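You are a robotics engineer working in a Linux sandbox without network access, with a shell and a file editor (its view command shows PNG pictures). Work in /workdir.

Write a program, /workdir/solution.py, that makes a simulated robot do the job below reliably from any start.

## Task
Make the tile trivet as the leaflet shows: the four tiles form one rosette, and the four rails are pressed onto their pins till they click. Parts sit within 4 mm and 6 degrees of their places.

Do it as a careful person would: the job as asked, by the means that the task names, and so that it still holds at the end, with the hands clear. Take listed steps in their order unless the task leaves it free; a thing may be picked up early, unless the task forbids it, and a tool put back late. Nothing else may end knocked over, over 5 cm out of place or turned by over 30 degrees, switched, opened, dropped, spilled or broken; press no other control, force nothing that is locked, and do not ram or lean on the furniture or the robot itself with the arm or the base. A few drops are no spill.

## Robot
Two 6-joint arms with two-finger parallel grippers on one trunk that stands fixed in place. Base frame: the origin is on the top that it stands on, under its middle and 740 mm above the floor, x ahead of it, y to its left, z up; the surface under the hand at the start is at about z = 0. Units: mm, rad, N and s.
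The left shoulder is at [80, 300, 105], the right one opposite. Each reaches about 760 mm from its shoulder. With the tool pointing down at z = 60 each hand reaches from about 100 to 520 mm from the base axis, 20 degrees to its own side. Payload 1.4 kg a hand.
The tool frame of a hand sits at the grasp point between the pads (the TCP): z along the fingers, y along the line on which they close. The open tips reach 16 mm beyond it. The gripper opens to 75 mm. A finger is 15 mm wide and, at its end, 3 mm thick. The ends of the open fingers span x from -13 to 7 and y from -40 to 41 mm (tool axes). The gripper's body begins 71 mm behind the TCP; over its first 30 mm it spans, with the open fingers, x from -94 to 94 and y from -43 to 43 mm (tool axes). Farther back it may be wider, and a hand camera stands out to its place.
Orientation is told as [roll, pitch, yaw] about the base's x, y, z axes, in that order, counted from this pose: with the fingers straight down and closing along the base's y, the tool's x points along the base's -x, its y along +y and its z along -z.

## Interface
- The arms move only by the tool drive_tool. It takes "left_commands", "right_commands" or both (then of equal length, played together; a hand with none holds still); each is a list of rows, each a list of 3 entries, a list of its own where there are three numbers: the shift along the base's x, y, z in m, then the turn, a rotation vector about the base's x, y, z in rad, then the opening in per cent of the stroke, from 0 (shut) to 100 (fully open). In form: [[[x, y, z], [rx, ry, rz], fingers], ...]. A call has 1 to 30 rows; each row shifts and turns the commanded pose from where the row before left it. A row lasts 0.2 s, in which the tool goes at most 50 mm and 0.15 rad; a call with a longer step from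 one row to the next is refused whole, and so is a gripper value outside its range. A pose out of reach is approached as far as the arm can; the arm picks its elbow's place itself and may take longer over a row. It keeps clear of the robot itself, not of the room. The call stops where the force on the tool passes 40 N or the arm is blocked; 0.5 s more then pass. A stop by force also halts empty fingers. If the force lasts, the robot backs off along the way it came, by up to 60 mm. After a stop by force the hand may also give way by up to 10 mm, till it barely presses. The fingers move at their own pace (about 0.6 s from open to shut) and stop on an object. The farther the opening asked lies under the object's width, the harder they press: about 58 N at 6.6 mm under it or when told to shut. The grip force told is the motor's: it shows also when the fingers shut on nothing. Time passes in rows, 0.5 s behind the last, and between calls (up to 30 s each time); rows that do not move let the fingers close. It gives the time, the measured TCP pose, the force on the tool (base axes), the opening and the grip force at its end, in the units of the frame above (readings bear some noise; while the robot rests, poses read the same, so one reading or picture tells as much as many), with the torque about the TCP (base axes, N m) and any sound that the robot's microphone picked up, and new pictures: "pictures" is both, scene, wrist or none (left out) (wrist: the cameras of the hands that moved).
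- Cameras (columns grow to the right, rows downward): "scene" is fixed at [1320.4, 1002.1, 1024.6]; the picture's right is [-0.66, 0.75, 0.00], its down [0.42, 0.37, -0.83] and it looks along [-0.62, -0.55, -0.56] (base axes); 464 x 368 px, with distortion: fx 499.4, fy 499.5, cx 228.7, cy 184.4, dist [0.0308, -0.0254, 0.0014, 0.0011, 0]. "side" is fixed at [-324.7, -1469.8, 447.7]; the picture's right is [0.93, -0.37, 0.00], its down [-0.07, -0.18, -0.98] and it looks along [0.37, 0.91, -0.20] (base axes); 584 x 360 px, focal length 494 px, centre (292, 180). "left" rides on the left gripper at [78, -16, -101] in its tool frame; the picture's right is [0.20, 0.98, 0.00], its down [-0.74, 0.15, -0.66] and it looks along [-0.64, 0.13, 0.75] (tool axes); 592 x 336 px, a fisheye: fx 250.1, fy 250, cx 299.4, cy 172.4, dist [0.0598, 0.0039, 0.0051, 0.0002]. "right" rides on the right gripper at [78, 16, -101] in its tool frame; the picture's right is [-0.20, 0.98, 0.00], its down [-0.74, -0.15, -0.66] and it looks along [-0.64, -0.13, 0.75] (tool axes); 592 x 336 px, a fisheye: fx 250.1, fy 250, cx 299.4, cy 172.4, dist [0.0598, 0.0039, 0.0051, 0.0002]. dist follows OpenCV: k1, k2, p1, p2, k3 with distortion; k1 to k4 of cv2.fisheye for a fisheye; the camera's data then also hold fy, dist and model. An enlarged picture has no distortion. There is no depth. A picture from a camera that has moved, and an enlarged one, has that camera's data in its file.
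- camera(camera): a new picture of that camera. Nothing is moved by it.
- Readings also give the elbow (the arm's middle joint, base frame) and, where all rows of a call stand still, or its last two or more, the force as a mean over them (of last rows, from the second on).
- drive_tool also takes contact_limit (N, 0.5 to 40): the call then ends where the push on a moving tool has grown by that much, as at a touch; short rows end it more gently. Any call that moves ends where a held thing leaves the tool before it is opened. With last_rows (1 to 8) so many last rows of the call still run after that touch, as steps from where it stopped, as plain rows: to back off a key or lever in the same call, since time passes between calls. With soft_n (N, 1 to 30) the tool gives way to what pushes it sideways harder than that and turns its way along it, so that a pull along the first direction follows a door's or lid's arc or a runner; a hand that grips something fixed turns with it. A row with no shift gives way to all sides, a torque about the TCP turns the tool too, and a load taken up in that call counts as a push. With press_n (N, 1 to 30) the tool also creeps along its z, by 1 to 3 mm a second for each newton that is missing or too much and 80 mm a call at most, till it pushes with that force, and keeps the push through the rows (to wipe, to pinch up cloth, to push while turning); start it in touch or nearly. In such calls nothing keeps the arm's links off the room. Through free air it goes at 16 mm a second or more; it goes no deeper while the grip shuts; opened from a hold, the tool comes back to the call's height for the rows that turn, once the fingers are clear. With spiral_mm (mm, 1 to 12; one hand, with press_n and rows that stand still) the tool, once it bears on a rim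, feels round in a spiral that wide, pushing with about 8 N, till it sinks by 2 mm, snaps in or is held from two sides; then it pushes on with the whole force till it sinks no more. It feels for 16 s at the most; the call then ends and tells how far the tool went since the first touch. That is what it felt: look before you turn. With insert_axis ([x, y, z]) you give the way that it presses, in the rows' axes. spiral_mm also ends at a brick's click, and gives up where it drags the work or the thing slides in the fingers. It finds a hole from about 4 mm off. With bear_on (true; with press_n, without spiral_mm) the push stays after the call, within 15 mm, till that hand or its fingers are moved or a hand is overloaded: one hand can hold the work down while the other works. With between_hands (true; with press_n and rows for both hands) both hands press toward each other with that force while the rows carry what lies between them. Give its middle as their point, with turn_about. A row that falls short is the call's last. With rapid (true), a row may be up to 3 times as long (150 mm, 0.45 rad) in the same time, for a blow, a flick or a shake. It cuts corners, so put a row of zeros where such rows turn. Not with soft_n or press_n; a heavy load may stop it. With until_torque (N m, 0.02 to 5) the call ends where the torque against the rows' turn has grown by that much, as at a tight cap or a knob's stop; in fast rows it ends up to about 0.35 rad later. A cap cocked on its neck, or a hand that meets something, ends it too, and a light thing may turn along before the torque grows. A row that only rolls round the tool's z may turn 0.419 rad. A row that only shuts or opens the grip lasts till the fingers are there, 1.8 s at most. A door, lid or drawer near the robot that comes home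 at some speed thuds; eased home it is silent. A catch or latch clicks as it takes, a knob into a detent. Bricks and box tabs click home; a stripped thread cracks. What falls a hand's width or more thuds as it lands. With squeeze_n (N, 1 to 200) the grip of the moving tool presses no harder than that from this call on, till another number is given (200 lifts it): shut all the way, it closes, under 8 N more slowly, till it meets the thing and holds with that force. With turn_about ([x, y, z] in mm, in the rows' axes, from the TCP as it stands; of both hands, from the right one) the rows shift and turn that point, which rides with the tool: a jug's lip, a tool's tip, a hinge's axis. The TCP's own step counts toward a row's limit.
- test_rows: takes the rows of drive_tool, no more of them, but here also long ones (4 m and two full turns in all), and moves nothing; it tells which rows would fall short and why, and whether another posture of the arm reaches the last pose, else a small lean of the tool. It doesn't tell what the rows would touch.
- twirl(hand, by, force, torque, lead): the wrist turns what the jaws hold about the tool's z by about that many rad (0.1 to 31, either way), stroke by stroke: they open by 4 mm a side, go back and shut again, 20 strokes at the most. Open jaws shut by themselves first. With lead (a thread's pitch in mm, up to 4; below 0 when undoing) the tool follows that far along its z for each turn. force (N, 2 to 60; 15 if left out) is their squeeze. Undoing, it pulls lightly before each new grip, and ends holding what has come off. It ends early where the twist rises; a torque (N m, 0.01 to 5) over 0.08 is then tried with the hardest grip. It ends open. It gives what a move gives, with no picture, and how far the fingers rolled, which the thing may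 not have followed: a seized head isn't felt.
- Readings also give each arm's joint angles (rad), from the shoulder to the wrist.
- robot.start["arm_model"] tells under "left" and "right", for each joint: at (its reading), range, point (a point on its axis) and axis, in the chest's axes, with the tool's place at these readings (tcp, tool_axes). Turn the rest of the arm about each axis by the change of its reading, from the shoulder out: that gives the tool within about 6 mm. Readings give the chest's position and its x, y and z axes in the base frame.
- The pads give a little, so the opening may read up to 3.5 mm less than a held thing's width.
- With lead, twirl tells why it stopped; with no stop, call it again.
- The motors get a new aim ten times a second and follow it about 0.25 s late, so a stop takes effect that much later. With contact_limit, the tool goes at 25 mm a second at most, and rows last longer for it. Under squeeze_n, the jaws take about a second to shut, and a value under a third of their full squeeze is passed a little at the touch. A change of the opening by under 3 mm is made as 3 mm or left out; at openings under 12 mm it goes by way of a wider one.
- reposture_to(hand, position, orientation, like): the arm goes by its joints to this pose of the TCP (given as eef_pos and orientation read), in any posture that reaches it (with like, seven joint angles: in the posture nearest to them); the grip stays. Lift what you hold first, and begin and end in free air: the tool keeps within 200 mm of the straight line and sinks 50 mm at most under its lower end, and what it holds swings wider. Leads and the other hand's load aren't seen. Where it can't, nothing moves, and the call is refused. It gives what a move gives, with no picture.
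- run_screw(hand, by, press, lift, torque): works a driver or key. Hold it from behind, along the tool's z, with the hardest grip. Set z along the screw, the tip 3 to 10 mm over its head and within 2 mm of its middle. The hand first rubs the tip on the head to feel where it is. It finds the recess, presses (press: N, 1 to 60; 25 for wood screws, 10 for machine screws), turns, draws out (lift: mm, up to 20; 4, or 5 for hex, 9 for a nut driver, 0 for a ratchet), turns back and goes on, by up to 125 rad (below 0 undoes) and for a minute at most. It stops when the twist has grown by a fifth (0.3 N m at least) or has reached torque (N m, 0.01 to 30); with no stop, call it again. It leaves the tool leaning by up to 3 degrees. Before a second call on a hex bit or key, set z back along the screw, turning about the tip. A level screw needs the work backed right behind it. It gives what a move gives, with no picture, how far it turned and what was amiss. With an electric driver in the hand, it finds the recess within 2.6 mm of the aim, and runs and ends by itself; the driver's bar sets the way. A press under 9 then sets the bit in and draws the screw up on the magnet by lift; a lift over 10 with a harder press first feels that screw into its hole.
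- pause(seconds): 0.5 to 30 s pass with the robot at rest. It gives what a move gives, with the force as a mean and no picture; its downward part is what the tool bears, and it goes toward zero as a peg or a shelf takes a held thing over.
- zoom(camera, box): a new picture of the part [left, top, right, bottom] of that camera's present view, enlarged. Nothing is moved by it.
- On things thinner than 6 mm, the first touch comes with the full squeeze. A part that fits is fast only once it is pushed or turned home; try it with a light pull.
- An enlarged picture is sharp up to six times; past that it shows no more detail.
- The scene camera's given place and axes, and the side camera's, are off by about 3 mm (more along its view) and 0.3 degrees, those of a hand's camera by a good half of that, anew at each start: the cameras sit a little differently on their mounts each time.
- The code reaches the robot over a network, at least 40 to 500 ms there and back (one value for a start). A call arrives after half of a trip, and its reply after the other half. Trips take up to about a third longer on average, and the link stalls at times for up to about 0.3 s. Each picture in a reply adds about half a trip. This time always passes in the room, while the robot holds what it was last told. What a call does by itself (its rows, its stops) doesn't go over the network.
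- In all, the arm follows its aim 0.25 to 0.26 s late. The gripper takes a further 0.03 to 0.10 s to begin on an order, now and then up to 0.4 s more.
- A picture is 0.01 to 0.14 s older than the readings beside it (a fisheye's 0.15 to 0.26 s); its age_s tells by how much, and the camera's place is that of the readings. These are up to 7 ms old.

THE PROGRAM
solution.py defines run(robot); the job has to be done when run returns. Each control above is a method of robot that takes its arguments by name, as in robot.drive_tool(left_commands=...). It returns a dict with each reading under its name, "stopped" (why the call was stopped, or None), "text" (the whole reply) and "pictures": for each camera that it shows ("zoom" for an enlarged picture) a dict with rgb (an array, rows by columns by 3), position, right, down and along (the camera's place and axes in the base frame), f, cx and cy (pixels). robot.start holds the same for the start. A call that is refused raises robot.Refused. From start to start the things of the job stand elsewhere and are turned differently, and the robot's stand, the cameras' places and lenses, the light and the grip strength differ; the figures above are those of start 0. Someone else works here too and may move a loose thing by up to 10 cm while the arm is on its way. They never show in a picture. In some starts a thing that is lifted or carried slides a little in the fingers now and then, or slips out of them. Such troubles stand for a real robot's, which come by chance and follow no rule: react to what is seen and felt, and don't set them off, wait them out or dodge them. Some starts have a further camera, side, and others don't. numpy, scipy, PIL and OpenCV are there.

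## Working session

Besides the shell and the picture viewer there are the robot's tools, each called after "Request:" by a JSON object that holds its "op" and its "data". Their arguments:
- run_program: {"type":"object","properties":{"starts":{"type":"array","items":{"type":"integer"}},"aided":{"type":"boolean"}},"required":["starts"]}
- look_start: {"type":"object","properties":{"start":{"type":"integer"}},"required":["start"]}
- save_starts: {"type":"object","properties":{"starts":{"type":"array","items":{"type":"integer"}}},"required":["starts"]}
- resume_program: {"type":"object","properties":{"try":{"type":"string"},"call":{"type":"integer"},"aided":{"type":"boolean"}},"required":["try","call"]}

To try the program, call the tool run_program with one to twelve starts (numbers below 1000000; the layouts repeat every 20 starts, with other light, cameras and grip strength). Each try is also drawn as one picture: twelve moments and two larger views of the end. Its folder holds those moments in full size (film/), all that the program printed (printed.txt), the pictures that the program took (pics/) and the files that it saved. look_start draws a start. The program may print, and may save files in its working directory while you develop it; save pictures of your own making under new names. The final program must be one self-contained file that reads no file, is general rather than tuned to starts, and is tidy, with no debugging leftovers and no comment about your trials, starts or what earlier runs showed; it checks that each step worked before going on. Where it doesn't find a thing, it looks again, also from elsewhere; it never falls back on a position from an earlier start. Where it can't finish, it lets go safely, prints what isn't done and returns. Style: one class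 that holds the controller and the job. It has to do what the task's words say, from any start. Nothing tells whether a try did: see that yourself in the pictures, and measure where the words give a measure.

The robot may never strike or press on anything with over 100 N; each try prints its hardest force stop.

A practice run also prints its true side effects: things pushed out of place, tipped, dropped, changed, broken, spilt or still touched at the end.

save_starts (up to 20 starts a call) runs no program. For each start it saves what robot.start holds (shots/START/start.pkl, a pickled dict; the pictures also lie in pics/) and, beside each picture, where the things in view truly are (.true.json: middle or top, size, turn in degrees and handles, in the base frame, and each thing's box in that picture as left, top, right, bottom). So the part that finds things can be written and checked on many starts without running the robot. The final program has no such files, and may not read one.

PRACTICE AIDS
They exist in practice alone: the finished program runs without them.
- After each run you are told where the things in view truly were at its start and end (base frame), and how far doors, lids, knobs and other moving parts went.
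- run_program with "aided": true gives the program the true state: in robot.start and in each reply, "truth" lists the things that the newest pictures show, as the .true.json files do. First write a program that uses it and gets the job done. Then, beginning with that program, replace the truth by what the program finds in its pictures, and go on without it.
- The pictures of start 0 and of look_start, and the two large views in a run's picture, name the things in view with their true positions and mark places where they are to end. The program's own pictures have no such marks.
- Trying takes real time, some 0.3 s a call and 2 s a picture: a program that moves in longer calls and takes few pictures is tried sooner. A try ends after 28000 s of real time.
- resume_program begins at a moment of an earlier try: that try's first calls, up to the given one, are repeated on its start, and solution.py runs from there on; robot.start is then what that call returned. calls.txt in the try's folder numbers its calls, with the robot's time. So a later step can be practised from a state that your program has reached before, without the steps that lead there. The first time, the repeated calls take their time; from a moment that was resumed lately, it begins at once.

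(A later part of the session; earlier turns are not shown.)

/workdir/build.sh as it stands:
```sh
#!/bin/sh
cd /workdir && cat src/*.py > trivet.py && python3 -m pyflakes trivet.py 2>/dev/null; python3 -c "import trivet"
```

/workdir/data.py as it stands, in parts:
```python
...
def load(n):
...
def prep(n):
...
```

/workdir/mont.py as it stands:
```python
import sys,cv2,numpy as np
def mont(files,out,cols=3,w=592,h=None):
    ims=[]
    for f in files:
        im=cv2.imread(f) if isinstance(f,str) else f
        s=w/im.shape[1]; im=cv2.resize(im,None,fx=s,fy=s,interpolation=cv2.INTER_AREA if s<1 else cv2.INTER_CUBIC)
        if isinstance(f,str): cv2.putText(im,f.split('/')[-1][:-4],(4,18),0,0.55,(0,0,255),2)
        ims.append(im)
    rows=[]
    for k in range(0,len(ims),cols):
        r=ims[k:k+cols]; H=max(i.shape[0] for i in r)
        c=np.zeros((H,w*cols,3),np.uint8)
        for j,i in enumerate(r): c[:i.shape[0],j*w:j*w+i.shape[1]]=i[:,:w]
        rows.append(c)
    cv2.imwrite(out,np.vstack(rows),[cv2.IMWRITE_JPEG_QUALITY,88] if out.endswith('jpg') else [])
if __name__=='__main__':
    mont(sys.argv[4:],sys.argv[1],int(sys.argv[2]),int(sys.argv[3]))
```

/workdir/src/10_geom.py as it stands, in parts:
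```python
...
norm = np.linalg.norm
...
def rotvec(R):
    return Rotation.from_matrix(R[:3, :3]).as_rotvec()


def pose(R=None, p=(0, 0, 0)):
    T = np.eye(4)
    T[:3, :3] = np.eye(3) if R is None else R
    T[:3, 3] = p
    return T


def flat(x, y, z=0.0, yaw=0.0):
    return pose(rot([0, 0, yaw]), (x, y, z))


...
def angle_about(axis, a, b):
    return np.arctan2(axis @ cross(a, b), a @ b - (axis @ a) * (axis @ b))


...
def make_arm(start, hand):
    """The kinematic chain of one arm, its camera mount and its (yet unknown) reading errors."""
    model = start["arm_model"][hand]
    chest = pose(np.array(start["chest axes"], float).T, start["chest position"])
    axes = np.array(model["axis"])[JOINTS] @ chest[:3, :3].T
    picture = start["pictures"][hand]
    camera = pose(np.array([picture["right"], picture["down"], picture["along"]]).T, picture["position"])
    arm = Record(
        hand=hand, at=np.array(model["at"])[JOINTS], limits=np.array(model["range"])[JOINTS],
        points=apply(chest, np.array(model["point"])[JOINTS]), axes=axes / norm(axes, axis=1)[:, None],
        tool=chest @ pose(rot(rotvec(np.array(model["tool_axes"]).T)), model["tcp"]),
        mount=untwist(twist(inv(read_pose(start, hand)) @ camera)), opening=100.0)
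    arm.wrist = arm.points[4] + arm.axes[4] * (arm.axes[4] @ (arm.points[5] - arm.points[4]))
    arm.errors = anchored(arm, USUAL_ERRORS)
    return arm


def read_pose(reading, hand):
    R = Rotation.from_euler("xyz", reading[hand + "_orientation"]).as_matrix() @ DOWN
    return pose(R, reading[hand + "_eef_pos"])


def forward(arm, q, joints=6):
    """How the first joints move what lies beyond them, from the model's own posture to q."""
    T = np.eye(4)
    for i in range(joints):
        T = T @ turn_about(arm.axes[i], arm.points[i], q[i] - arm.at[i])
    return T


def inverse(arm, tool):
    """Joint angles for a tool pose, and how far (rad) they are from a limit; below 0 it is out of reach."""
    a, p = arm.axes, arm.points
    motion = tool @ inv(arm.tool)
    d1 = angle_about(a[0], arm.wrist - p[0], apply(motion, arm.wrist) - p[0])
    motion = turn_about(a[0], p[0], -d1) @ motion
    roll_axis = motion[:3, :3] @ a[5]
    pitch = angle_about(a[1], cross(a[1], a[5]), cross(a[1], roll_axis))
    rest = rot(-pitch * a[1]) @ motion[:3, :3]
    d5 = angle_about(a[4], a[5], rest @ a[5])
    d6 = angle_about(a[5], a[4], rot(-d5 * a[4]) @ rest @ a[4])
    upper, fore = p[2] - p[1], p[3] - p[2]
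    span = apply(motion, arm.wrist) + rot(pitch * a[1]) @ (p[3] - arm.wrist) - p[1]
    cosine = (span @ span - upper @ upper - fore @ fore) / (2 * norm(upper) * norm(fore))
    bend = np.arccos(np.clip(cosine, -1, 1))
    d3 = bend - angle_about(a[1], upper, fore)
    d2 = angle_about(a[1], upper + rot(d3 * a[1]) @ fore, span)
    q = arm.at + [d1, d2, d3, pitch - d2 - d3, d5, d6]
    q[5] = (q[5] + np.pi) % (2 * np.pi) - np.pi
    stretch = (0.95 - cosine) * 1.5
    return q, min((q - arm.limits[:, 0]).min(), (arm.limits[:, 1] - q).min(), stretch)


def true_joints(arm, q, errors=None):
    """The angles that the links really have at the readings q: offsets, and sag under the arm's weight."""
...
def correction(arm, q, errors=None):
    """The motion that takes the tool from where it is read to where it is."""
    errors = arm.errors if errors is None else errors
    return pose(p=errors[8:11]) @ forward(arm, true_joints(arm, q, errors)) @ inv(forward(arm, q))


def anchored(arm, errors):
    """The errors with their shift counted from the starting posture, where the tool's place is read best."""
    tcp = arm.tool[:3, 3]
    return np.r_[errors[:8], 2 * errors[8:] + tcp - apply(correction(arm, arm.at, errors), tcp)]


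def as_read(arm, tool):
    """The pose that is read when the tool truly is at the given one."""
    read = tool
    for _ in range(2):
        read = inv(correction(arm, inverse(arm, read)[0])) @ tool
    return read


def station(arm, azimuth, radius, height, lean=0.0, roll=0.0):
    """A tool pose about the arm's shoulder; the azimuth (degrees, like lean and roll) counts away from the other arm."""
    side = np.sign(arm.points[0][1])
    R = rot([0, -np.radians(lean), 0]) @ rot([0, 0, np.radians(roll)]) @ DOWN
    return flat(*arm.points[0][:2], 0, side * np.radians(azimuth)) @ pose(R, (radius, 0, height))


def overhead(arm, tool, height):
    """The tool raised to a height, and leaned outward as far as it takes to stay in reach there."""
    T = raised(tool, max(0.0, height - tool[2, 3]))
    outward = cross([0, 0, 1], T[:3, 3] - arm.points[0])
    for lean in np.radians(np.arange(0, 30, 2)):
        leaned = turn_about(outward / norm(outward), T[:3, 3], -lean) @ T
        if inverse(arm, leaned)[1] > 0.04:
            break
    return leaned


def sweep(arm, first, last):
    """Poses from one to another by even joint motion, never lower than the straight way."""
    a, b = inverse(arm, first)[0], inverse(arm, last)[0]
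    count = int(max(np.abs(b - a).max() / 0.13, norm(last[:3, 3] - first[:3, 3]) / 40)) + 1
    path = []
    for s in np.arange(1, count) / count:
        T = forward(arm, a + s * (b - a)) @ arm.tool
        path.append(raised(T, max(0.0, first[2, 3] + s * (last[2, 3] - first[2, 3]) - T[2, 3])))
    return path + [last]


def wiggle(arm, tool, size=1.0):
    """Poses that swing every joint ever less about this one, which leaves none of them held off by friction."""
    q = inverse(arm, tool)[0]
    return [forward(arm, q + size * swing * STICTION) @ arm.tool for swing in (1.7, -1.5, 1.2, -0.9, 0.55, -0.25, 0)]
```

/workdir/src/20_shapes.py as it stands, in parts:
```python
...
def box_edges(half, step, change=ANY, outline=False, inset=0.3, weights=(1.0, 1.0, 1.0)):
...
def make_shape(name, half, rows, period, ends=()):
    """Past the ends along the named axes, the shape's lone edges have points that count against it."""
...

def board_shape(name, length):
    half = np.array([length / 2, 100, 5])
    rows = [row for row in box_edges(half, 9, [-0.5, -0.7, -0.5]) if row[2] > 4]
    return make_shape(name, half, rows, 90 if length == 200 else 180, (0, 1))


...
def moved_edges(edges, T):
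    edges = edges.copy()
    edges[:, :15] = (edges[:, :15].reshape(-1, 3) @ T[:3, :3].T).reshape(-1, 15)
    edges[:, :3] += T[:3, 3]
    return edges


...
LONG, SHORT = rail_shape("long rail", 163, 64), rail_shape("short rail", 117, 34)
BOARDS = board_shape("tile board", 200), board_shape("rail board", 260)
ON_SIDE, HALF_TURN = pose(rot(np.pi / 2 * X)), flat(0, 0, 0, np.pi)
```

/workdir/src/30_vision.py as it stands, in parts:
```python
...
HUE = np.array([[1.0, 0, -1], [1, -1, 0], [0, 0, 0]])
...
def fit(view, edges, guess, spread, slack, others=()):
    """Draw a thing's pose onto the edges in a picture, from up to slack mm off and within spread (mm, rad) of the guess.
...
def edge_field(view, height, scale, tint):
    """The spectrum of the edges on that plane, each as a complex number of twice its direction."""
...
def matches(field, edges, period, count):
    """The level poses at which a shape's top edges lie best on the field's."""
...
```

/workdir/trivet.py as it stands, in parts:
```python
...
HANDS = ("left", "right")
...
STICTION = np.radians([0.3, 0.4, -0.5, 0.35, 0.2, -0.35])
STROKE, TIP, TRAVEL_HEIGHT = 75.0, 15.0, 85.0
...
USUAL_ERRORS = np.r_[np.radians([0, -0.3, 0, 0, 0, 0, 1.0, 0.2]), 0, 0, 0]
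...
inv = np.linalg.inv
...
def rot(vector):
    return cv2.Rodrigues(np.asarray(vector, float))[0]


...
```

```bash
cd /workdir && python3 -c "
import pickle,re
s,out=pickle.load(open('runs/012_start20/log.pkl','rb'))
R=[250]+list(range(210,95,-5))
for z,lean,roll,res in out:
    t=res['text']
    m=re.search(r'row (\d+)',t)
    why=re.search(r'\(row \d+: ([^;.)]*)',t)
    print(z,lean,roll,R[int(m.group(1))-1] if m else None, why.group(1)[:70] if why else '')
print(out[0][3])
"
```

```text
12 0 0 160 the arm would meet the robot's body
12 0 30 105 the arm would meet the robot's body
12 0 60 110 the arm would meet the robot's body
12 0 90 125 the arm would meet the robot's body
12 0 112 135 the arm would meet the robot's body
12 0 -30 155 the arm would meet the robot's body
12 0 -60 110 the arm would meet the robot's body
12 0 -90 120 the arm would meet the robot's body
12 0 -112 135 the arm would meet the robot's body
50 0 0 150 the arm would meet the robot's body
50 0 30 None 
50 0 60 115 the arm would meet the robot's body
50 0 90 125 the arm would meet the robot's body
50 0 112 135 the arm would meet the robot's body
50 0 -30 145 the arm would meet the robot's body
50 0 -60 120 the arm would meet the robot's body
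50 0 -90 125 the arm would meet the robot's body
50 0 -112 140 the arm would meet the robot's body
90 0 0 110 the arm would meet the robot's body
90 0 30 None 
90 0 60 105 the arm would meet the robot's body
90 0 90 115 the arm would meet the robot's body
90 0 112 125 the arm would meet the robot's body
90 0 -30 None 
90 0 -60 105 the arm would meet the robot's body
90 0 -90 110 the arm would meet the robot's body
90 0 -112 125 the arm would meet the robot's body
12 -15 0 130 the arm would meet the robot's body
12 -15 30 None 
12 -15 60 None 
12 -15 90 110 the arm would meet the robot's body
12 -15 112 120 the arm would meet the robot's body
12 -15 -30 125 the arm would meet the robot's body
12 -15 -60 100 the arm would meet the robot's body
12 -15 -90 105 the arm would meet the robot's body
12 -15 -112 120 the arm would meet the robot's body
50 -15 0 115 the arm would meet the robot's body
50 -15 30 None 
50 -15 60 100 the arm would meet the robot's body
50 -15 90 110 the arm would meet the robot's body
50 -15 112 115 the arm would meet the robot's body
50 -15 -30 110 the arm would meet the robot's body
50 -15 -60 100 the arm would meet the robot's body
50 -15 -90 105 the arm would meet the robot's body
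50 -15 -112 120 the arm would meet the robot's body
90 -15 0 None 
90 -15 30 None 
90 -15 60 100 the arm would meet the robot's body
90 -15 90 105 the arm would meet the robot's body
90 -15 112 110 the arm would meet the robot's body
90 -15 -30 None 
90 -15 -60 100 the arm would meet the robot's body
90 -15 -90 105 the arm would meet the robot's body
90 -15 -112 110 the arm would meet the robot's body
140 0 0 None 
140 0 30 None 
140 0 60 None 
140 0 90 115 joint 4 at its end (1 is at the shoulder
140 0 112 135 joint 4 at its end (1 is at the shoulder
140 0 -30 None 
140 0 -60 None 
140 0 -90 115 joint 4 at its end (1 is at the shoulder
140 0 -112 135 joint 4 at its end (1 is at the shoulder
{'stopped': None, 'text': "left hand would fall short: row 12, 13, 14, 15, 16, 17, 18, 19, 20, 21, 22, 23, 24 (row 12: the arm would meet the robot's body; short by 8.0 mm and 0.0 rad; no clear posture reaches the last pose from here; it does with the tool turned by [0.367, 0.367, 0.0] rad about the base axes)", 'left hand would fall short': "row 12, 13, 14, 15, 16, 17, 18, 19, 20, 21, 22, 23, 24 (row 12: the arm would meet the robot's body; short by 8.0 mm and 0.0 rad; no clear posture reaches the last pose from here; it does with the tool turned by [0.367, 0.367, 0.0] rad about the base axes)", 'truth': [{'name': 'trivet base', 'centre': [385.0, 93.0, 11.0], 'size': [165.0, 165.0, 22.0], 'yaw': -94.0, 'tilt': 0, 'foot_top_z': [0.0, 22.0]}, {'name': 'patterned tile', 'centre': [233.0, 377.0, 11.0], 'size': [58.0, 58.0, 10.0], 'yaw': 121.0, 'tilt': 9, 'foot_top_z': [0.0, 22.0]}, {'name': 'patterned tile', 'centre': [239.0, 259.0, 14.0], 'size': [58.0, 58.0, 10.0], 'yaw': 131.0, 'tilt': 13, 'foot_top_z': [0.0, 28.0]}, {'name': 'patterned tile', 'centre': [417.0, 437.0, 13.0], 'size':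 [58.0, 58.0, 10.0], 'yaw': -57.0, 'tilt': 12, 'foot_top_z': [0.0, 26.0]}, {'name': 'patterned tile', 'centre': [405.0, 297.0, 15.0], 'size': [58.0, 58.0, 10.0], 'yaw': -3.0, 'tilt': 0, 'foot_top_z': [10.0, 20.0]}, {'name': 'long rail', 'centre': [399.0, -169.0, 17.0], 'size': [163.0, 22.0, 13.0], 'yaw': -81.0, 'tilt': 0, 'foot_top_z': [10.0, 23.0]}, {'name': 'short rail', 'centre': [230.0, -113.0, 17.0], 'size': [22.0, 117.0, 13.0], 'yaw': 115.0, 'tilt': 0, 'foot_top_z': [10.0, 23.0]}, {'name': 'long rail', 'centre': [355.0, -254.0, 17.0], 'size': [163.0, 22.0, 13.0], 'yaw': -89.0, 'tilt': 0, 'foot_top_z': [10.0, 23.0]}, {'name': 'short rail', 'centre': [225.0, -263.0, 17.0], 'size': [22.0, 117.0, 13.0], 'yaw': 145.0, 'tilt': 0, 'foot_top_z': [10.0, 23.0]}, {'name': 'tile board', 'centre': [355.0, 334.0, 5.0], 'size': [200.0, 200.0, 10.0], 'yaw': -97.0, 'tilt': 0, 'foot_top_z': [0.0, 10.0]}, {'name': 'rail board', 'centre': [315.0, -182.0, 5.0], 'size': [200.0, 260.0, 10.0], 'yaw': -81.0, 'tilt': 0, 'foot_top_z': [0.0, 10.0]}, {'name': 'jar carrier', 'centre': [575.0, -263.0, 16.0], 'size': [184.0, 184.0, 31.0], 'yaw': -90.0, 'tilt': 0, 'foot_top_z': [0.0, 31.0]}, {'name': 'trivet leaflet', 'centre': [587.0, 71.0, 133.0], 'size': [420.0, 193.0, 265.0], 'yaw': -90.0, 'tilt': 0, 'foot_top_z': [0.0, 265.0]}], 'pictures': {}}
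```

View /workdir/start0/pics/000_scene.png

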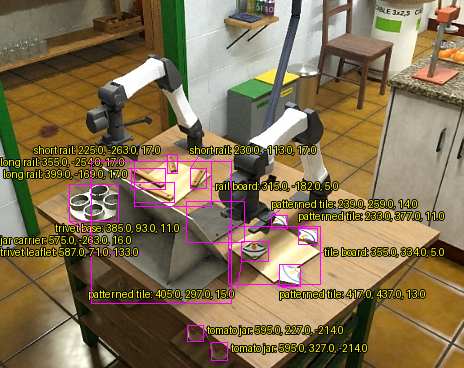

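```bash
cd /workdir
cat > t8.py <<'E'
from data import *
from mont import mont
P={}
for n in range(20,40):
    P[n]=prep(n)
    arms,V,truth,base,mis=P[n]
    for v in V: v.rgb=v.rgb.astype(np.uint8); v.free=v.free.astype(np.uint8)
    l=[x for x in truth if 'leaflet' in x['name']][0]
    print(n,l['centre'],l['size'],l['yaw'],base[:2,3],flush=True)
    pickle.dump(P[n],open('v/prep%d.pkl'%n,'wb')); del P[n]
E
python3 t8.py; cat >> data.py <<'E'
def cached(n):
    arms,V,truth,base,mis=pickle.load(open('/workdir/v/prep%d.pkl'%n,'rb'))
    for v in V: v.rgb=v.rgb.astype(np.float32); v.free=v.free.astype(np.float32)
    return arms,V,truth,base,mis
E
python3 -c "
from data import *
from mont import mont
ims=[]
for n in (20,23,26,29,31,33,36,38):
    arms,V,truth,base,mis=cached(n)
    for i in (4,len(V)//2+4): ims.append(cv2.cvtColor(V[i].rgb.astype(np.uint8),cv2.COLOR_RGB2BGR))
mont(ims,'v/m.jpg',4,330)
"
```

```text
20 [587.0, 71.0, 133.0] [420.0, 193.0, 265.0] -90.0 [385.17  91.69]
21 [590.0, 78.0, 133.0] [420.0, 193.0, 265.0] -90.0 [295.61  54.99]
22 [577.0, 138.0, 133.0] [420.0, 193.0, 265.0] -90.0 [276.28 132.32]
23 [595.0, -23.0, 133.0] [420.0, 193.0, 265.0] -90.0 [333.78 -14.7 ]
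24 [598.0, 144.0, 133.0] [420.0, 193.0, 265.0] -91.0 [303.22 122.7 ]
25 [595.0, 127.0, 133.0] [420.0, 193.0, 265.0] -90.0 [307.12 122.64]
26 [585.0, -89.0, 133.0] [420.0, 193.0, 265.0] -88.0 [269.35 -46.79]
27 [597.0, 140.0, 133.0] [420.0, 193.0, 265.0] -90.0 [294.59 143.11]
28 [595.0, 127.0, 133.0] [420.0, 193.0, 265.0] -90.0 [364.83 119.03]
29 [594.0, 35.0, 133.0] [420.0, 193.0, 265.0] -88.0 [245.91  -8.65]
30 [594.0, 122.0, 133.0] [420.0, 193.0, 265.0] -91.0 [373.46 147.42]
31 [595.0, 27.0, 133.0] [420.0, 193.0, 265.0] -90.0 [336.9   32.36]
32 [600.0, 107.0, 133.0] [420.0, 193.0, 265.0] -89.0 [281.56  60.85]
33 [596.0, -16.0, 133.0] [420.0, 193.0, 265.0] -91.0 [377.66 -47.59]
34 [598.0, 126.0, 133.0] [420.0, 193.0, 265.0] -90.0 [378.53 118.27]
35 [578.0, 170.0, 133.0] [420.0, 193.0, 265.0] -88.0 [326.52 141.3 ]
36 [586.0, 14.0, 133.0] [420.0, 193.0, 265.0] -90.0 [318.94 -15.32]
37 [584.0, 91.0, 133.0] [420.0, 193.0, 265.0] -88.0 [245.42 105.14]
38 [595.0, 27.0, 133.0] [420.0, 193.0, 265.0] -90.0 [346.05  -3.36]
39 [593.0, 33.0, 133.0] [420.0, 193.0, 265.0] -92.0 [357.58  51.27]
```

View /workdir/v/m.jpg

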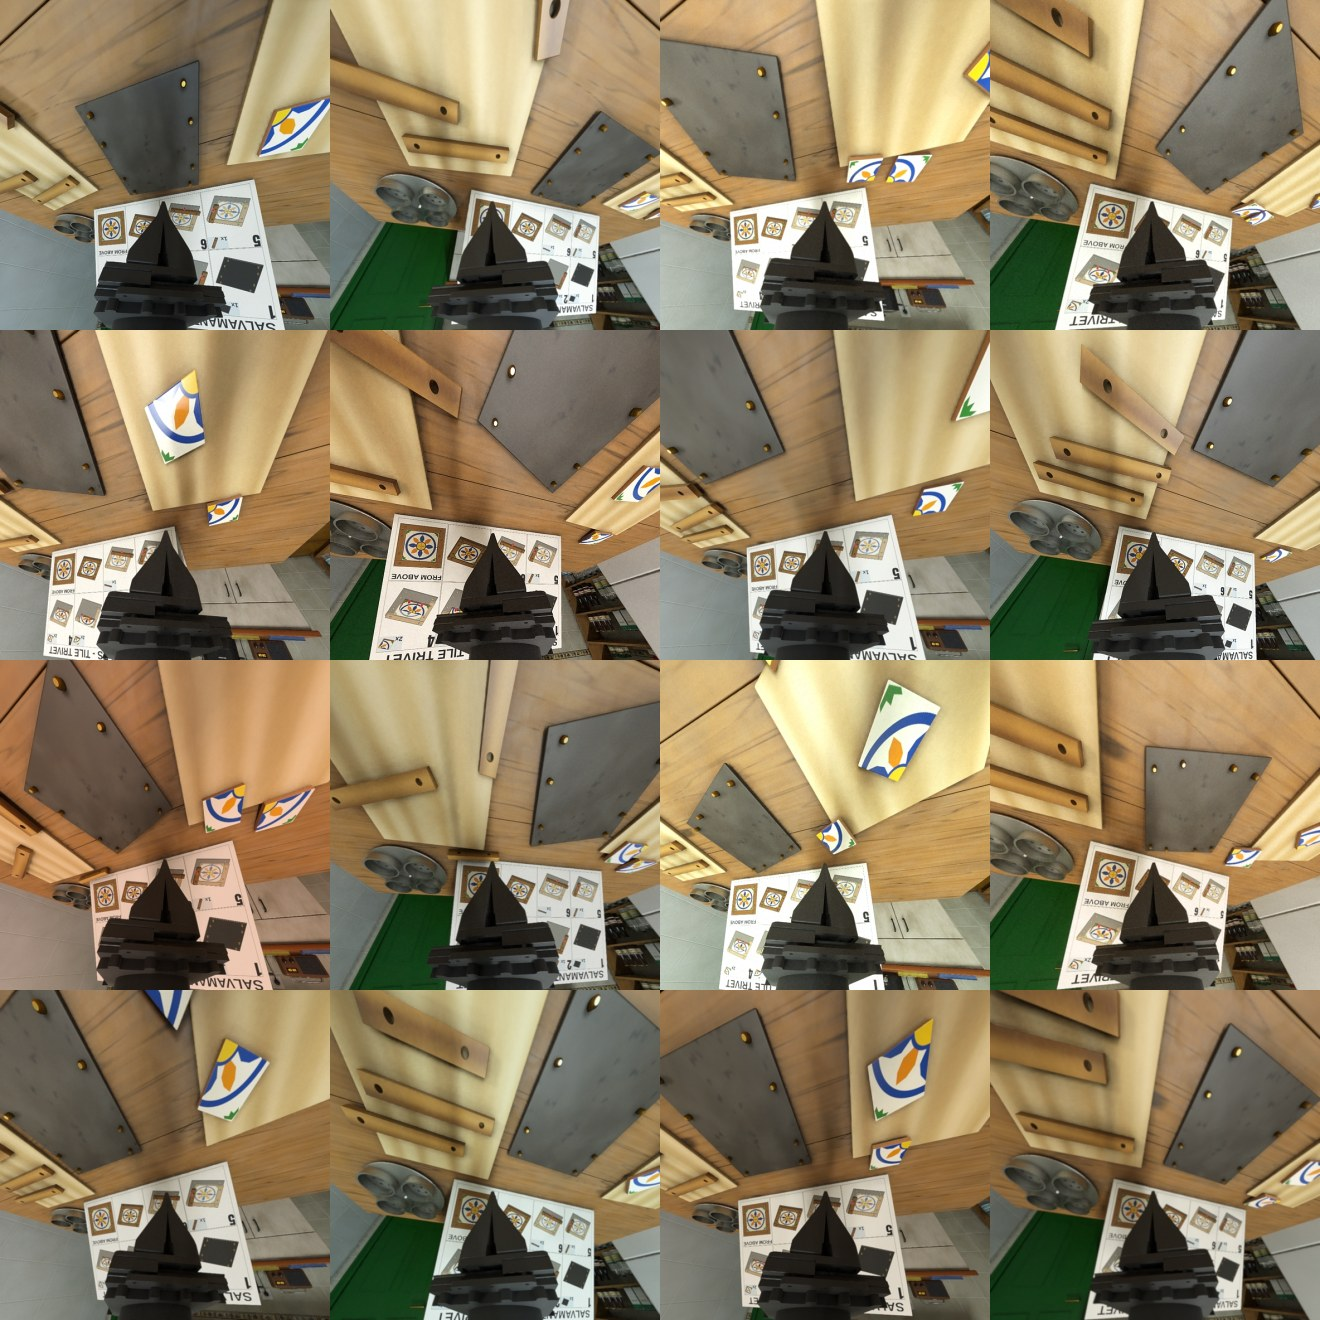

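```bash
cd /workdir && python3 - <<'E'
import re
p='src/20_shapes.py'; s=open(p).read()
s=s.replace('''def board_shape(name, length):
    half = np.array([length / 2, 100, 5])
    rows = [row for row in box_edges(half, 9, [-0.5, -0.7, -0.5]) if row[2] > 4]
    return make_shape(name, half, rows, 90 if length == 200 else 180, (0, 1))
''','''def sheet_shape(name, half, change, period):
    """Something flat that is brighter than what lies round it."""
    rows = [row for row in box_edges(np.array(half), 9, change) if row[2] > 0 and row[5] == 0]
    return make_shape(name, half, rows, period, (0, 1))
''')
s=s.replace('''BOARDS = board_shape("tile board", 200), board_shape("rail board", 260)
''','''BOARDS = [sheet_shape("board", (length / 2, 100, 5), [-0.5, -0.7, -0.5], period) for length, period in ((200, 90), (260, 180))]
LEAFLET = sheet_shape("leaflet", (148.5, 210, 1), [0.4, 0, -0.9], 360)
LEANING = pose(rot(-np.radians(63) * Y)) @ flat(LEAFLET.half[0], 0)
''')
open(p,'w').write(s)
p='src/30_vision.py'; s=open(p).read()
s+='''

def find_leaflet(views):
    """The leaflet on its stand, found by its foot; it faces the robot."""
    foot, found = moved_edges(LEAFLET.lone[LEAFLET.lone[:, 0] < -148], flat(LEAFLET.half[0], 0)), []
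    for view in views:
        for T, _ in matches(edge_field(view, 0, 6, HUE), foot, np.pi, 5):
            T = T if T[:2, 0] @ T[:2, 3] > 0 else T @ HALF_TURN
            result = fit(view, moved_edges(LEAFLET.edges, LEANING), T, (10, 40, 0.5, 0.003, 0.03, 0.05), 40)
            found.append(Record(shape=LEAFLET, pose=result.pose @ LEANING, score=result.score, seen=result.seen))
    return sorted((f for f in found if f.seen > 0.3), key=lambda f: -f.score)[:6]
'''
open(p,'w').write(s)
E
./build.sh; cat > t9.py <<'E'
from data import *
import time
for n in range(20,40):
    arms,V,truth,base,mis=cached(n); t0=time.time()
    l=[x for x in truth if 'leaflet' in x['name']][0]
    F=find_leaflet(V)
    print(n,'%.1f'%(time.time()-t0),[(tuple(((f.pose@inv(LEANING))[:2,3]-l['centre'][:2]).astype(int).tolist()),round(float(f.score),2),round(float(f.seen),2)) for f in F[:5]])
E
python3 t9.py
```

```text
20 0.8 [((-90, -1), 0.98, 0.34), ((-89, -3), 0.97, 0.41), ((-92, 6), 0.96, 0.65), ((-92, 6), 0.96, 0.65), ((-4, -570), 0.81, 0.42)]
21 0.7 [((-93, -2), 0.98, 0.42), ((-93, 53), 0.93, 0.34), ((-93, 21), 0.93, 0.35), ((-93, 6), 0.9, 0.66), ((-93, 5), 0.89, 0.66)]
22 0.7 [((-93, 0), 0.87, 0.57), ((-93, 0), 0.87, 0.57), ((-92, 0), 0.76, 0.49), ((-120, -737), 0.69, 0.35), ((-323, -171), 0.49, 0.33)]
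23 0.7 [((-88, -2), 0.97, 0.31), ((-89, -91), 0.95, 0.3), ((-89, -55), 0.95, 0.3), ((-88, -37), 0.95, 0.3), ((-89, 1), 0.93, 0.41)]
24 0.7 [((-94, 0), 0.96, 0.51), ((-95, 0), 0.88, 0.52), ((-90, 69), 0.7, 0.3), ((-112, -585), 0.66, 0.38), ((-96, -585), 0.63, 0.39)]
25 0.7 [((-91, -31), 0.96, 0.35), ((-91, 24), 0.9, 0.38), ((-91, 24), 0.9, 0.38), ((-94, 2), 0.89, 0.54), ((-94, 2), 0.89, 0.54)]
26 0.7 [((-94, -2), 0.98, 0.36), ((-94, -21), 0.96, 0.35), ((-93, -55), 0.92, 0.37), ((-91, -7), 0.89, 0.59), ((-94, -4), 0.86, 0.58)]
27 0.7 [((-91, 0), 0.97, 0.34), ((-552, 589), 0.81, 0.3), ((-91, 49), 0.8, 0.31), ((-93, -1), 0.78, 0.54), ((-91, 100), 0.71, 0.35)]
28 0.8 [((-91, 2), 0.96, 0.34), ((-92, 9), 0.95, 0.52), ((-92, 9), 0.95, 0.52), ((-91, 3), 0.95, 0.3), ((-94, 2), 0.82, 0.56)]
29 0.8 [((-95, -5), 0.94, 0.56), ((-94, -3), 0.91, 0.58), ((-94, 26), 0.9, 0.3), ((-269, -577), 0.58, 0.37), ((-96, 60), 0.58, 0.6)]
30 0.8 [((-91, -17), 0.98, 0.35), ((-89, 48), 0.83, 0.39), ((-89, 58), 0.8, 0.39), ((-93, 1), 0.79, 0.58), ((-89, 73), 0.78, 0.41)]
31 0.8 [((-89, -6), 0.79, 0.34), ((-94, 0), 0.74, 0.54), ((-94, 0), 0.74, 0.54), ((-93, -3), 0.69, 0.59), ((-93, -3), 0.67, 0.59)]
32 0.8 [((-92, -19), 0.98, 0.44), ((-94, 3), 0.94, 0.66), ((-92, 22), 0.91, 0.37), ((-95, -2), 0.84, 0.54), ((-92, 47), 0.84, 0.39)]
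33 0.7 [((-91, -38), 0.95, 0.33), ((-90, -20), 0.95, 0.33), ((-89, 10), 0.91, 0.35), ((-93, 1), 0.86, 0.59), ((-93, 0), 0.86, 0.59)]
34 0.7 [((-91, -42), 0.96, 0.33), ((-90, -78), 0.96, 0.33), ((-91, -4), 0.96, 0.34), ((-93, 3), 0.89, 0.41), ((-90, 59), 0.77, 0.32)]
35 0.8 [((-90, -1), 0.96, 0.34), ((-90, -7), 0.94, 0.32), ((-90, -7), 0.94, 0.32), ((-91, -5), 0.88, 0.42), ((-89, -51), 0.88, 0.37)]
36 0.8 [((-91, 0), 0.96, 0.4), ((-90, 4), 0.96, 0.36), ((-90, 23), 0.95, 0.35), ((-90, 41), 0.95, 0.35), ((-90, 59), 0.95, 0.35)]
37 0.8 [((-91, -7), 0.98, 0.42), ((-91, 0), 0.96, 0.33), ((-91, 0), 0.96, 0.33), ((-92, 15), 0.93, 0.36), ((-90, 28), 0.91, 0.3)]
38 0.7 [((-89, 2), 0.96, 0.36), ((-90, -1), 0.95, 0.37), ((-90, 95), 0.91, 0.33), ((-89, 77), 0.91, 0.33), ((-89, 59), 0.91, 0.33)]
39 0.7 [((-90, 1), 0.97, 0.33), ((-147, -578), 0.93, 0.3), ((-94, 1), 0.9, 0.57), ((-94, 1), 0.9, 0.57), ((-93, 4), 0.81, 0.54)]
```

```bash
cd /workdir && python3 - <<'E'
p='src/10_geom.py'; s=open(p).read()
s=s.replace('''    """Joint angles for a tool pose, and how far (rad) they are from a limit; below 0 it is out of reach."""
''','''    """Joint angles for a tool pose; the elbow is straight where it is too far off."""
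''')
s=s.replace('''    stretch = (0.95 - cosine) * 1.5
    return q, min((q - arm.limits[:, 0]).min(), (arm.limits[:, 1] - q).min(), stretch)
''','''    return q
''')
s=s.replace('''    arm.errors = anchored(arm, USUAL_ERRORS)
''','''    straight = arm.at[2] - angle_about(arm.axes[1], *np.diff(arm.points[1:4], axis=0))
    arm.limits[2, 0] = max(arm.limits[2, 0], straight + 0.3)
    arm.errors = anchored(arm, USUAL_ERRORS)
''')
s=s.replace("opening=100.0)","opening=100.0, lead=np.zeros(6), held=None)")
a=s.index('def as_read'); b=s.index('def station')
s=s[:a]+'''def posture(arm, tool):
    """The joint angles that are read when the tool truly is at a pose."""
    q = inverse(arm, pose(p=-arm.errors[8:]) @ tool)
    return 2 * q - true_joints(arm, q)


def leeway(arm, q):
    """How far (rad) the joints are from their ends; below 0 the posture is out of reach."""
    return min((q - arm.limits[:, 0]).min(), (arm.limits[:, 1] - q).min())


'''+s[b:]
s=s.replace("if inverse(arm, leaned)[1] > 0.04:","if leeway(arm, posture(arm, leaned)) > 0.04:")
s=s.replace("a, b = inverse(arm, first)[0], inverse(arm, last)[0]","a, b = inverse(arm, first), inverse(arm, last)")
s=s[:s.index('def wiggle')].rstrip()+'\n'
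open(p,'w').write(s)
E
cat > src/50_motion.py <<'E'

# ---------------------------------------------------------------- the job


class TrivetJob:
    def __init__(self, robot):
        self.robot, self.reading = robot, robot.start
        self.arms = [make_arm(robot.start, hand) for hand in HANDS]

    def joints(self, arm):
        return inverse(arm, read_pose(self.reading, arm.hand))

    def tool(self, arm):
        return correction(arm, self.joints(arm)) @ read_pose(self.reading, arm.hand)

    def gap(self, arm):
        return self.reading[arm.hand + "_finger_gap"]

    def send(self, arm, rows, **options):
        for first in range(0, len(rows), 30):
            commands = [[list(row[:3] / 1000), list(row[3:]), arm.opening] for row in rows[first:first + 30]]
            self.reading = self.robot.drive_tool(**{arm.hand + "_commands": commands}, **options)
            if self.reading["stopped"]:
                return False
        return True

    def command(self, arm, postures, stride=45.0, **options):
        rows, last = [], forward(arm, self.joints(arm) + arm.lead) @ arm.tool
        for q in postures:
            T = forward(arm, q) @ arm.tool
            step = np.r_[T[:3, 3] - last[:3, 3], rotvec(T[:3, :3] @ last[:3, :3].T)]
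            count = int(max(norm(step[:3]) / stride, norm(step[3:]) / 0.145)) + 1
            rows, last = rows + [step / count] * count, T
        return self.send(arm, rows, **options)

    def drive(self, arm, path, stride=45.0, **options):
        postures, lead, last = [], arm.lead, self.joints(arm)
        for q in (posture(arm, T) for T in path):
            lead = np.where(np.abs(q - last) > self.idle, np.sign(q - last) * np.abs(STICTION) * self.ff, lead)
            postures, last = postures + [q + lead], q
        done = self.command(arm, postures, stride, **options)
        arm.lead = lead
        return done

    def wiggle(self, arm, goal, size=1.4):
        q = posture(arm, goal)
        self.command(arm, [q + size * swing * STICTION for swing in (1.7, -1.5, 1.2, -0.9, 0.55, -0.25, 0)])
        arm.lead = 0.4 * (q - self.joints(arm))

    def travel(self, arm, goal):
        """Up, across and down to the goal."""
        first, last = overhead(arm, self.tool(arm), TRAVEL_HEIGHT), overhead(arm, goal, TRAVEL_HEIGHT)
        return self.drive(arm, [first] + sweep(arm, first, last) + [goal])

    def set_gap(self, arm, gap, **options):
        arm.opening = float(np.clip(gap / STROKE * 100, 0, 100))
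        self.send(arm, [np.zeros(6)], **options)
E
./build.sh
cat > solution.py <<'E'
import sys; sys.path.insert(0,'/workdir')
import pickle
from trivet import *
np.set_printoptions(precision=2,suppress=True,linewidth=160)
def run(robot):
    j=TrivetJob(robot); out=[]; rng=np.random.default_rng(1)
    j.ff=.7; j.idle=np.radians(.05)
    print(j.arms[0].limits)
    for arm in j.arms:
      for st in [(20,400,70,0,70),(30,280,70,0,-30)]:
        T0=station(arm,*st); j.travel(arm,T0)
        for mode in (0,.5,.8,1.1,'w'):
            j.ff=mode if mode!='w' else .7
            for mv in range(3):
                d=[(0,0,-12),rng.normal(0,2,3),(0,0,12)][mv]
                T=pose(p=d)@j.tool(arm); q0=j.joints(arm)
                for k in range(3):
                    j.wiggle(arm,T) if mode=='w' else j.drive(arm,[T],stride=6)
                    out.append((arm.hand,st[1],mode,mv,k,posture(arm,T)-q0,j.joints(arm)-posture(arm,T),j.tool(arm)[:3,3]-T[:3,3]))
      j.travel(arm,station(arm,45,270,150))
    pickle.dump(out,open('log.pkl','wb'))
E
```

```text
(no output)
```

Request:
{"op": "run_program", "data": {"starts": [22,29,36]}}

```text
start 22: the program ran to its end; ended at 258 s after 186 calls; force stops 0; side effects: none; picture: runs/013_start22/film.png
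truly, at the start (base frame, mm): trivet base middle [275.0, 133.0, 11.0], turned -52.0 degrees; patterned tile middle [265.0, 482.0, 15.0], turned -156.0 degrees; patterned tile middle [222.0, 314.0, 11.0], turned -29.0 degrees; patterned tile middle [363.0, 436.0, 15.0], turned 6.0 degrees; patterned tile middle [418.0, 347.0, 15.0], turned 53.0 degrees; long rail middle [415.0, -123.0, 17.0], turned -89.0 degrees; short rail middle [264.0, -94.0, 17.0], turned -157.0 degrees; long rail middle [358.0, -124.0, 17.0], turned -89.0 degrees; short rail middle [154.0, -164.0, 12.0], turned 100.0 degrees; tile board middle [345.0, 383.0, 5.0], turned -87.0 degrees; rail board middle [330.0, -124.0, 5.0], turned -89.0 degrees; jar carrier middle [575.0, -213.0, 16.0], turned -90.0 degrees; trivet leaflet middle [577.0, 138.0, 133.0], turned -90.0 degrees; tomato jar middle [475.0, 377.0, -214.0], turned -90.0 degrees; oak stave middle [340.0, 450.0, -212.0], turned -90.0 degrees; oak stave middle [275.0, 450.0, -212.0], turned -90.0 degrees
truly, at the end (base frame, mm): trivet base middle [275.0, 133.0, 11.0], turned -52.0 degrees; patterned tile middle [265.0, 482.0, 15.0], turned -156.0 degrees; patterned tile middle [222.0, 314.0, 11.0], turned -29.0 degrees; patterned tile middle [363.0, 436.0, 15.0], turned 6.0 degrees; patterned tile middle [418.0, 347.0, 15.0], turned 53.0 degrees; long rail middle [415.0, -123.0, 17.0], turned -89.0 degrees; short rail middle [264.0, -94.0, 17.0], turned -157.0 degrees; long rail middle [358.0, -124.0, 17.0], turned -89.0 degrees; short rail middle [154.0, -164.0, 12.0], turned 100.0 degrees; tile board middle [345.0, 383.0, 5.0], turned -87.0 degrees; oak stave middle [275.0, 450.0, -212.0], turned -90.0 degrees; oak stave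 middle [275.0, 515.0, -212.0], turned -90.0 degrees; oak stave middle [210.0, 450.0, -212.0], turned -90.0 degrees; oak stave middle [210.0, 514.0, -212.0], turned -90.0 degrees; oak stave middle [340.0, 450.0, -212.0], turned -90.0 degrees; oak stave middle [340.0, 515.0, -212.0], turned -90.0 degrees
[[-2.58  3.02]
 [-1.54  2.06]
 [ 0.54  3.05]
 [-1.54  1.54]
 [ 0.03  3.11]
 [-2.06  2.06]]

start 29: the program ran to its end; ended at 282 s after 186 calls; force stops 0; side effects: none; picture: runs/013_start29/film.png
truly, at the start (base frame, mm): trivet base middle [245.0, -8.0, 11.0], turned -90.0 degrees; patterned tile middle [213.0, 363.0, 12.0], turned -172.0 degrees; patterned tile middle [243.0, 235.0, 15.0], turned -61.0 degrees; patterned tile middle [330.0, 314.0, 15.0], turned -93.0 degrees; patterned tile middle [474.0, 313.0, 5.0], turned 88.0 degrees; long rail middle [420.0, -223.0, 17.0], turned -90.0 degrees; short rail middle [317.0, -170.0, 17.0], turned 168.0 degrees; long rail middle [375.0, -191.0, 17.0], turned -85.0 degrees; short rail middle [189.0, -252.0, 11.0], turned 115.0 degrees; tile board middle [331.0, 264.0, 5.0], turned -88.0 degrees; rail board middle [335.0, -223.0, 5.0], turned -90.0 degrees; jar carrier middle [575.0, -313.0, 16.0], turned -90.0 degrees; trivet leaflet middle [594.0, 35.0, 133.0], turned -88.0 degrees; stave board middle [215.0, 317.0, -252.0], turned -90.0 degrees; hoop board middle [215.0, -263.0, -260.0], turned -90.0 degrees
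truly, at the end (base frame, mm): trivet base middle [245.0, -8.0, 11.0], turned -90.0 degrees; patterned tile middle [213.0, 363.0, 12.0], turned -172.0 degrees; patterned tile middle [243.0, 235.0, 15.0], turned -61.0 degrees; patterned tile middle [330.0, 314.0, 15.0], turned -93.0 degrees; patterned tile middle [474.0, 313.0, 5.0], turned 88.0 degrees; long rail middle [420.0, -223.0, 17.0], turned -90.0 degrees; short rail middle [317.0, -170.0, 17.0], turned 168.0 degrees; long rail middle [375.0, -191.0, 17.0], turned -85.0 degrees; short rail middle [189.0, -252.0, 11.0], turned 115.0 degrees; tile board middle [331.0, 264.0, 5.0], turned -88.0 degrees; rail board middle [335.0, -223.0, 5.0], turned -90.0 degrees; jar carrier middle [575.0, -313.0, 16.0], turned -90.0 degrees; pale block middle [115.0, 357.0, -246.0], turned -90.0 degrees; stave board middle [215.0, 317.0, -252.0], turned -90.0 degrees
[[-2.58  3.02]
 [-1.54  2.06]
 [ 0.54  3.05]
 [-1.54  1.54]
 [ 0.03  3.11]
 [-2.06  2.06]]

start 36: the program ran to its end; ended at 233 s after 186 calls; force stops 0; side effects: none; picture: runs/013_start36/film.png
truly, at the start (base frame, mm): trivet base middle [319.0, -16.0, 11.0], turned 89.0 degrees; patterned tile middle [196.0, 281.0, 10.0], turned 63.0 degrees; patterned tile middle [263.0, 167.0, 14.0], turned 37.0 degrees; patterned tile middle [364.0, 365.0, 15.0], turned -98.0 degrees; patterned tile middle [364.0, 212.0, 15.0], turned -35.0 degrees; long rail middle [409.0, -260.0, 17.0], turned -92.0 degrees; short rail middle [306.0, -220.0, 17.0], turned -1.0 degrees; long rail middle [363.0, -220.0, 17.0], turned -91.0 degrees; short rail middle [214.0, -223.0, 17.0], turned -178.0 degrees; tile board middle [333.0, 278.0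, 5.0], turned -87.0 degrees; rail board middle [335.0, -220.0, 5.0], turned -91.0 degrees; jar carrier middle [575.0, -313.0, 16.0], turned -90.0 degrees; trivet leaflet middle [586.0, 14.0, 133.0], turned -90.0 degrees; stave board middle [215.0, 317.0, -252.0], turned -90.0 degrees
truly, at the end (base frame, mm): trivet base middle [319.0, -16.0, 11.0], turned 89.0 degrees; patterned tile middle [196.0, 281.0, 10.0], turned 63.0 degrees; patterned tile middle [263.0, 167.0, 14.0], turned 37.0 degrees; patterned tile middle [364.0, 365.0, 15.0], turned -98.0 degrees; patterned tile middle [364.0, 212.0, 15.0], turned -35.0 degrees; long rail middle [409.0, -260.0, 17.0], turned -92.0 degrees; short rail middle [306.0, -220.0, 17.0], turned -1.0 degrees; long rail middle [363.0, -220.0, 17.0], turned -91.0 degrees; short rail middle [214.0, -223.0, 17.0], turned -178.0 degrees; tile board middle [333.0, 278.0, 5.0], turned -87.0 degrees; rail board middle [335.0, -220.0, 5.0], turned -91.0 degrees; jar carrier middle [575.0, -313.0, 16.0], turned -90.0 degrees; stave board middle [215.0, 317.0, -252.0], turned -90.0 degrees
[[-2.58  3.02]
 [-1.54  2.06]
 [ 0.54  3.05]
 [-1.54  1.54]
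 [ 0.03  3.11]
 [-2.06  2.06]]
```

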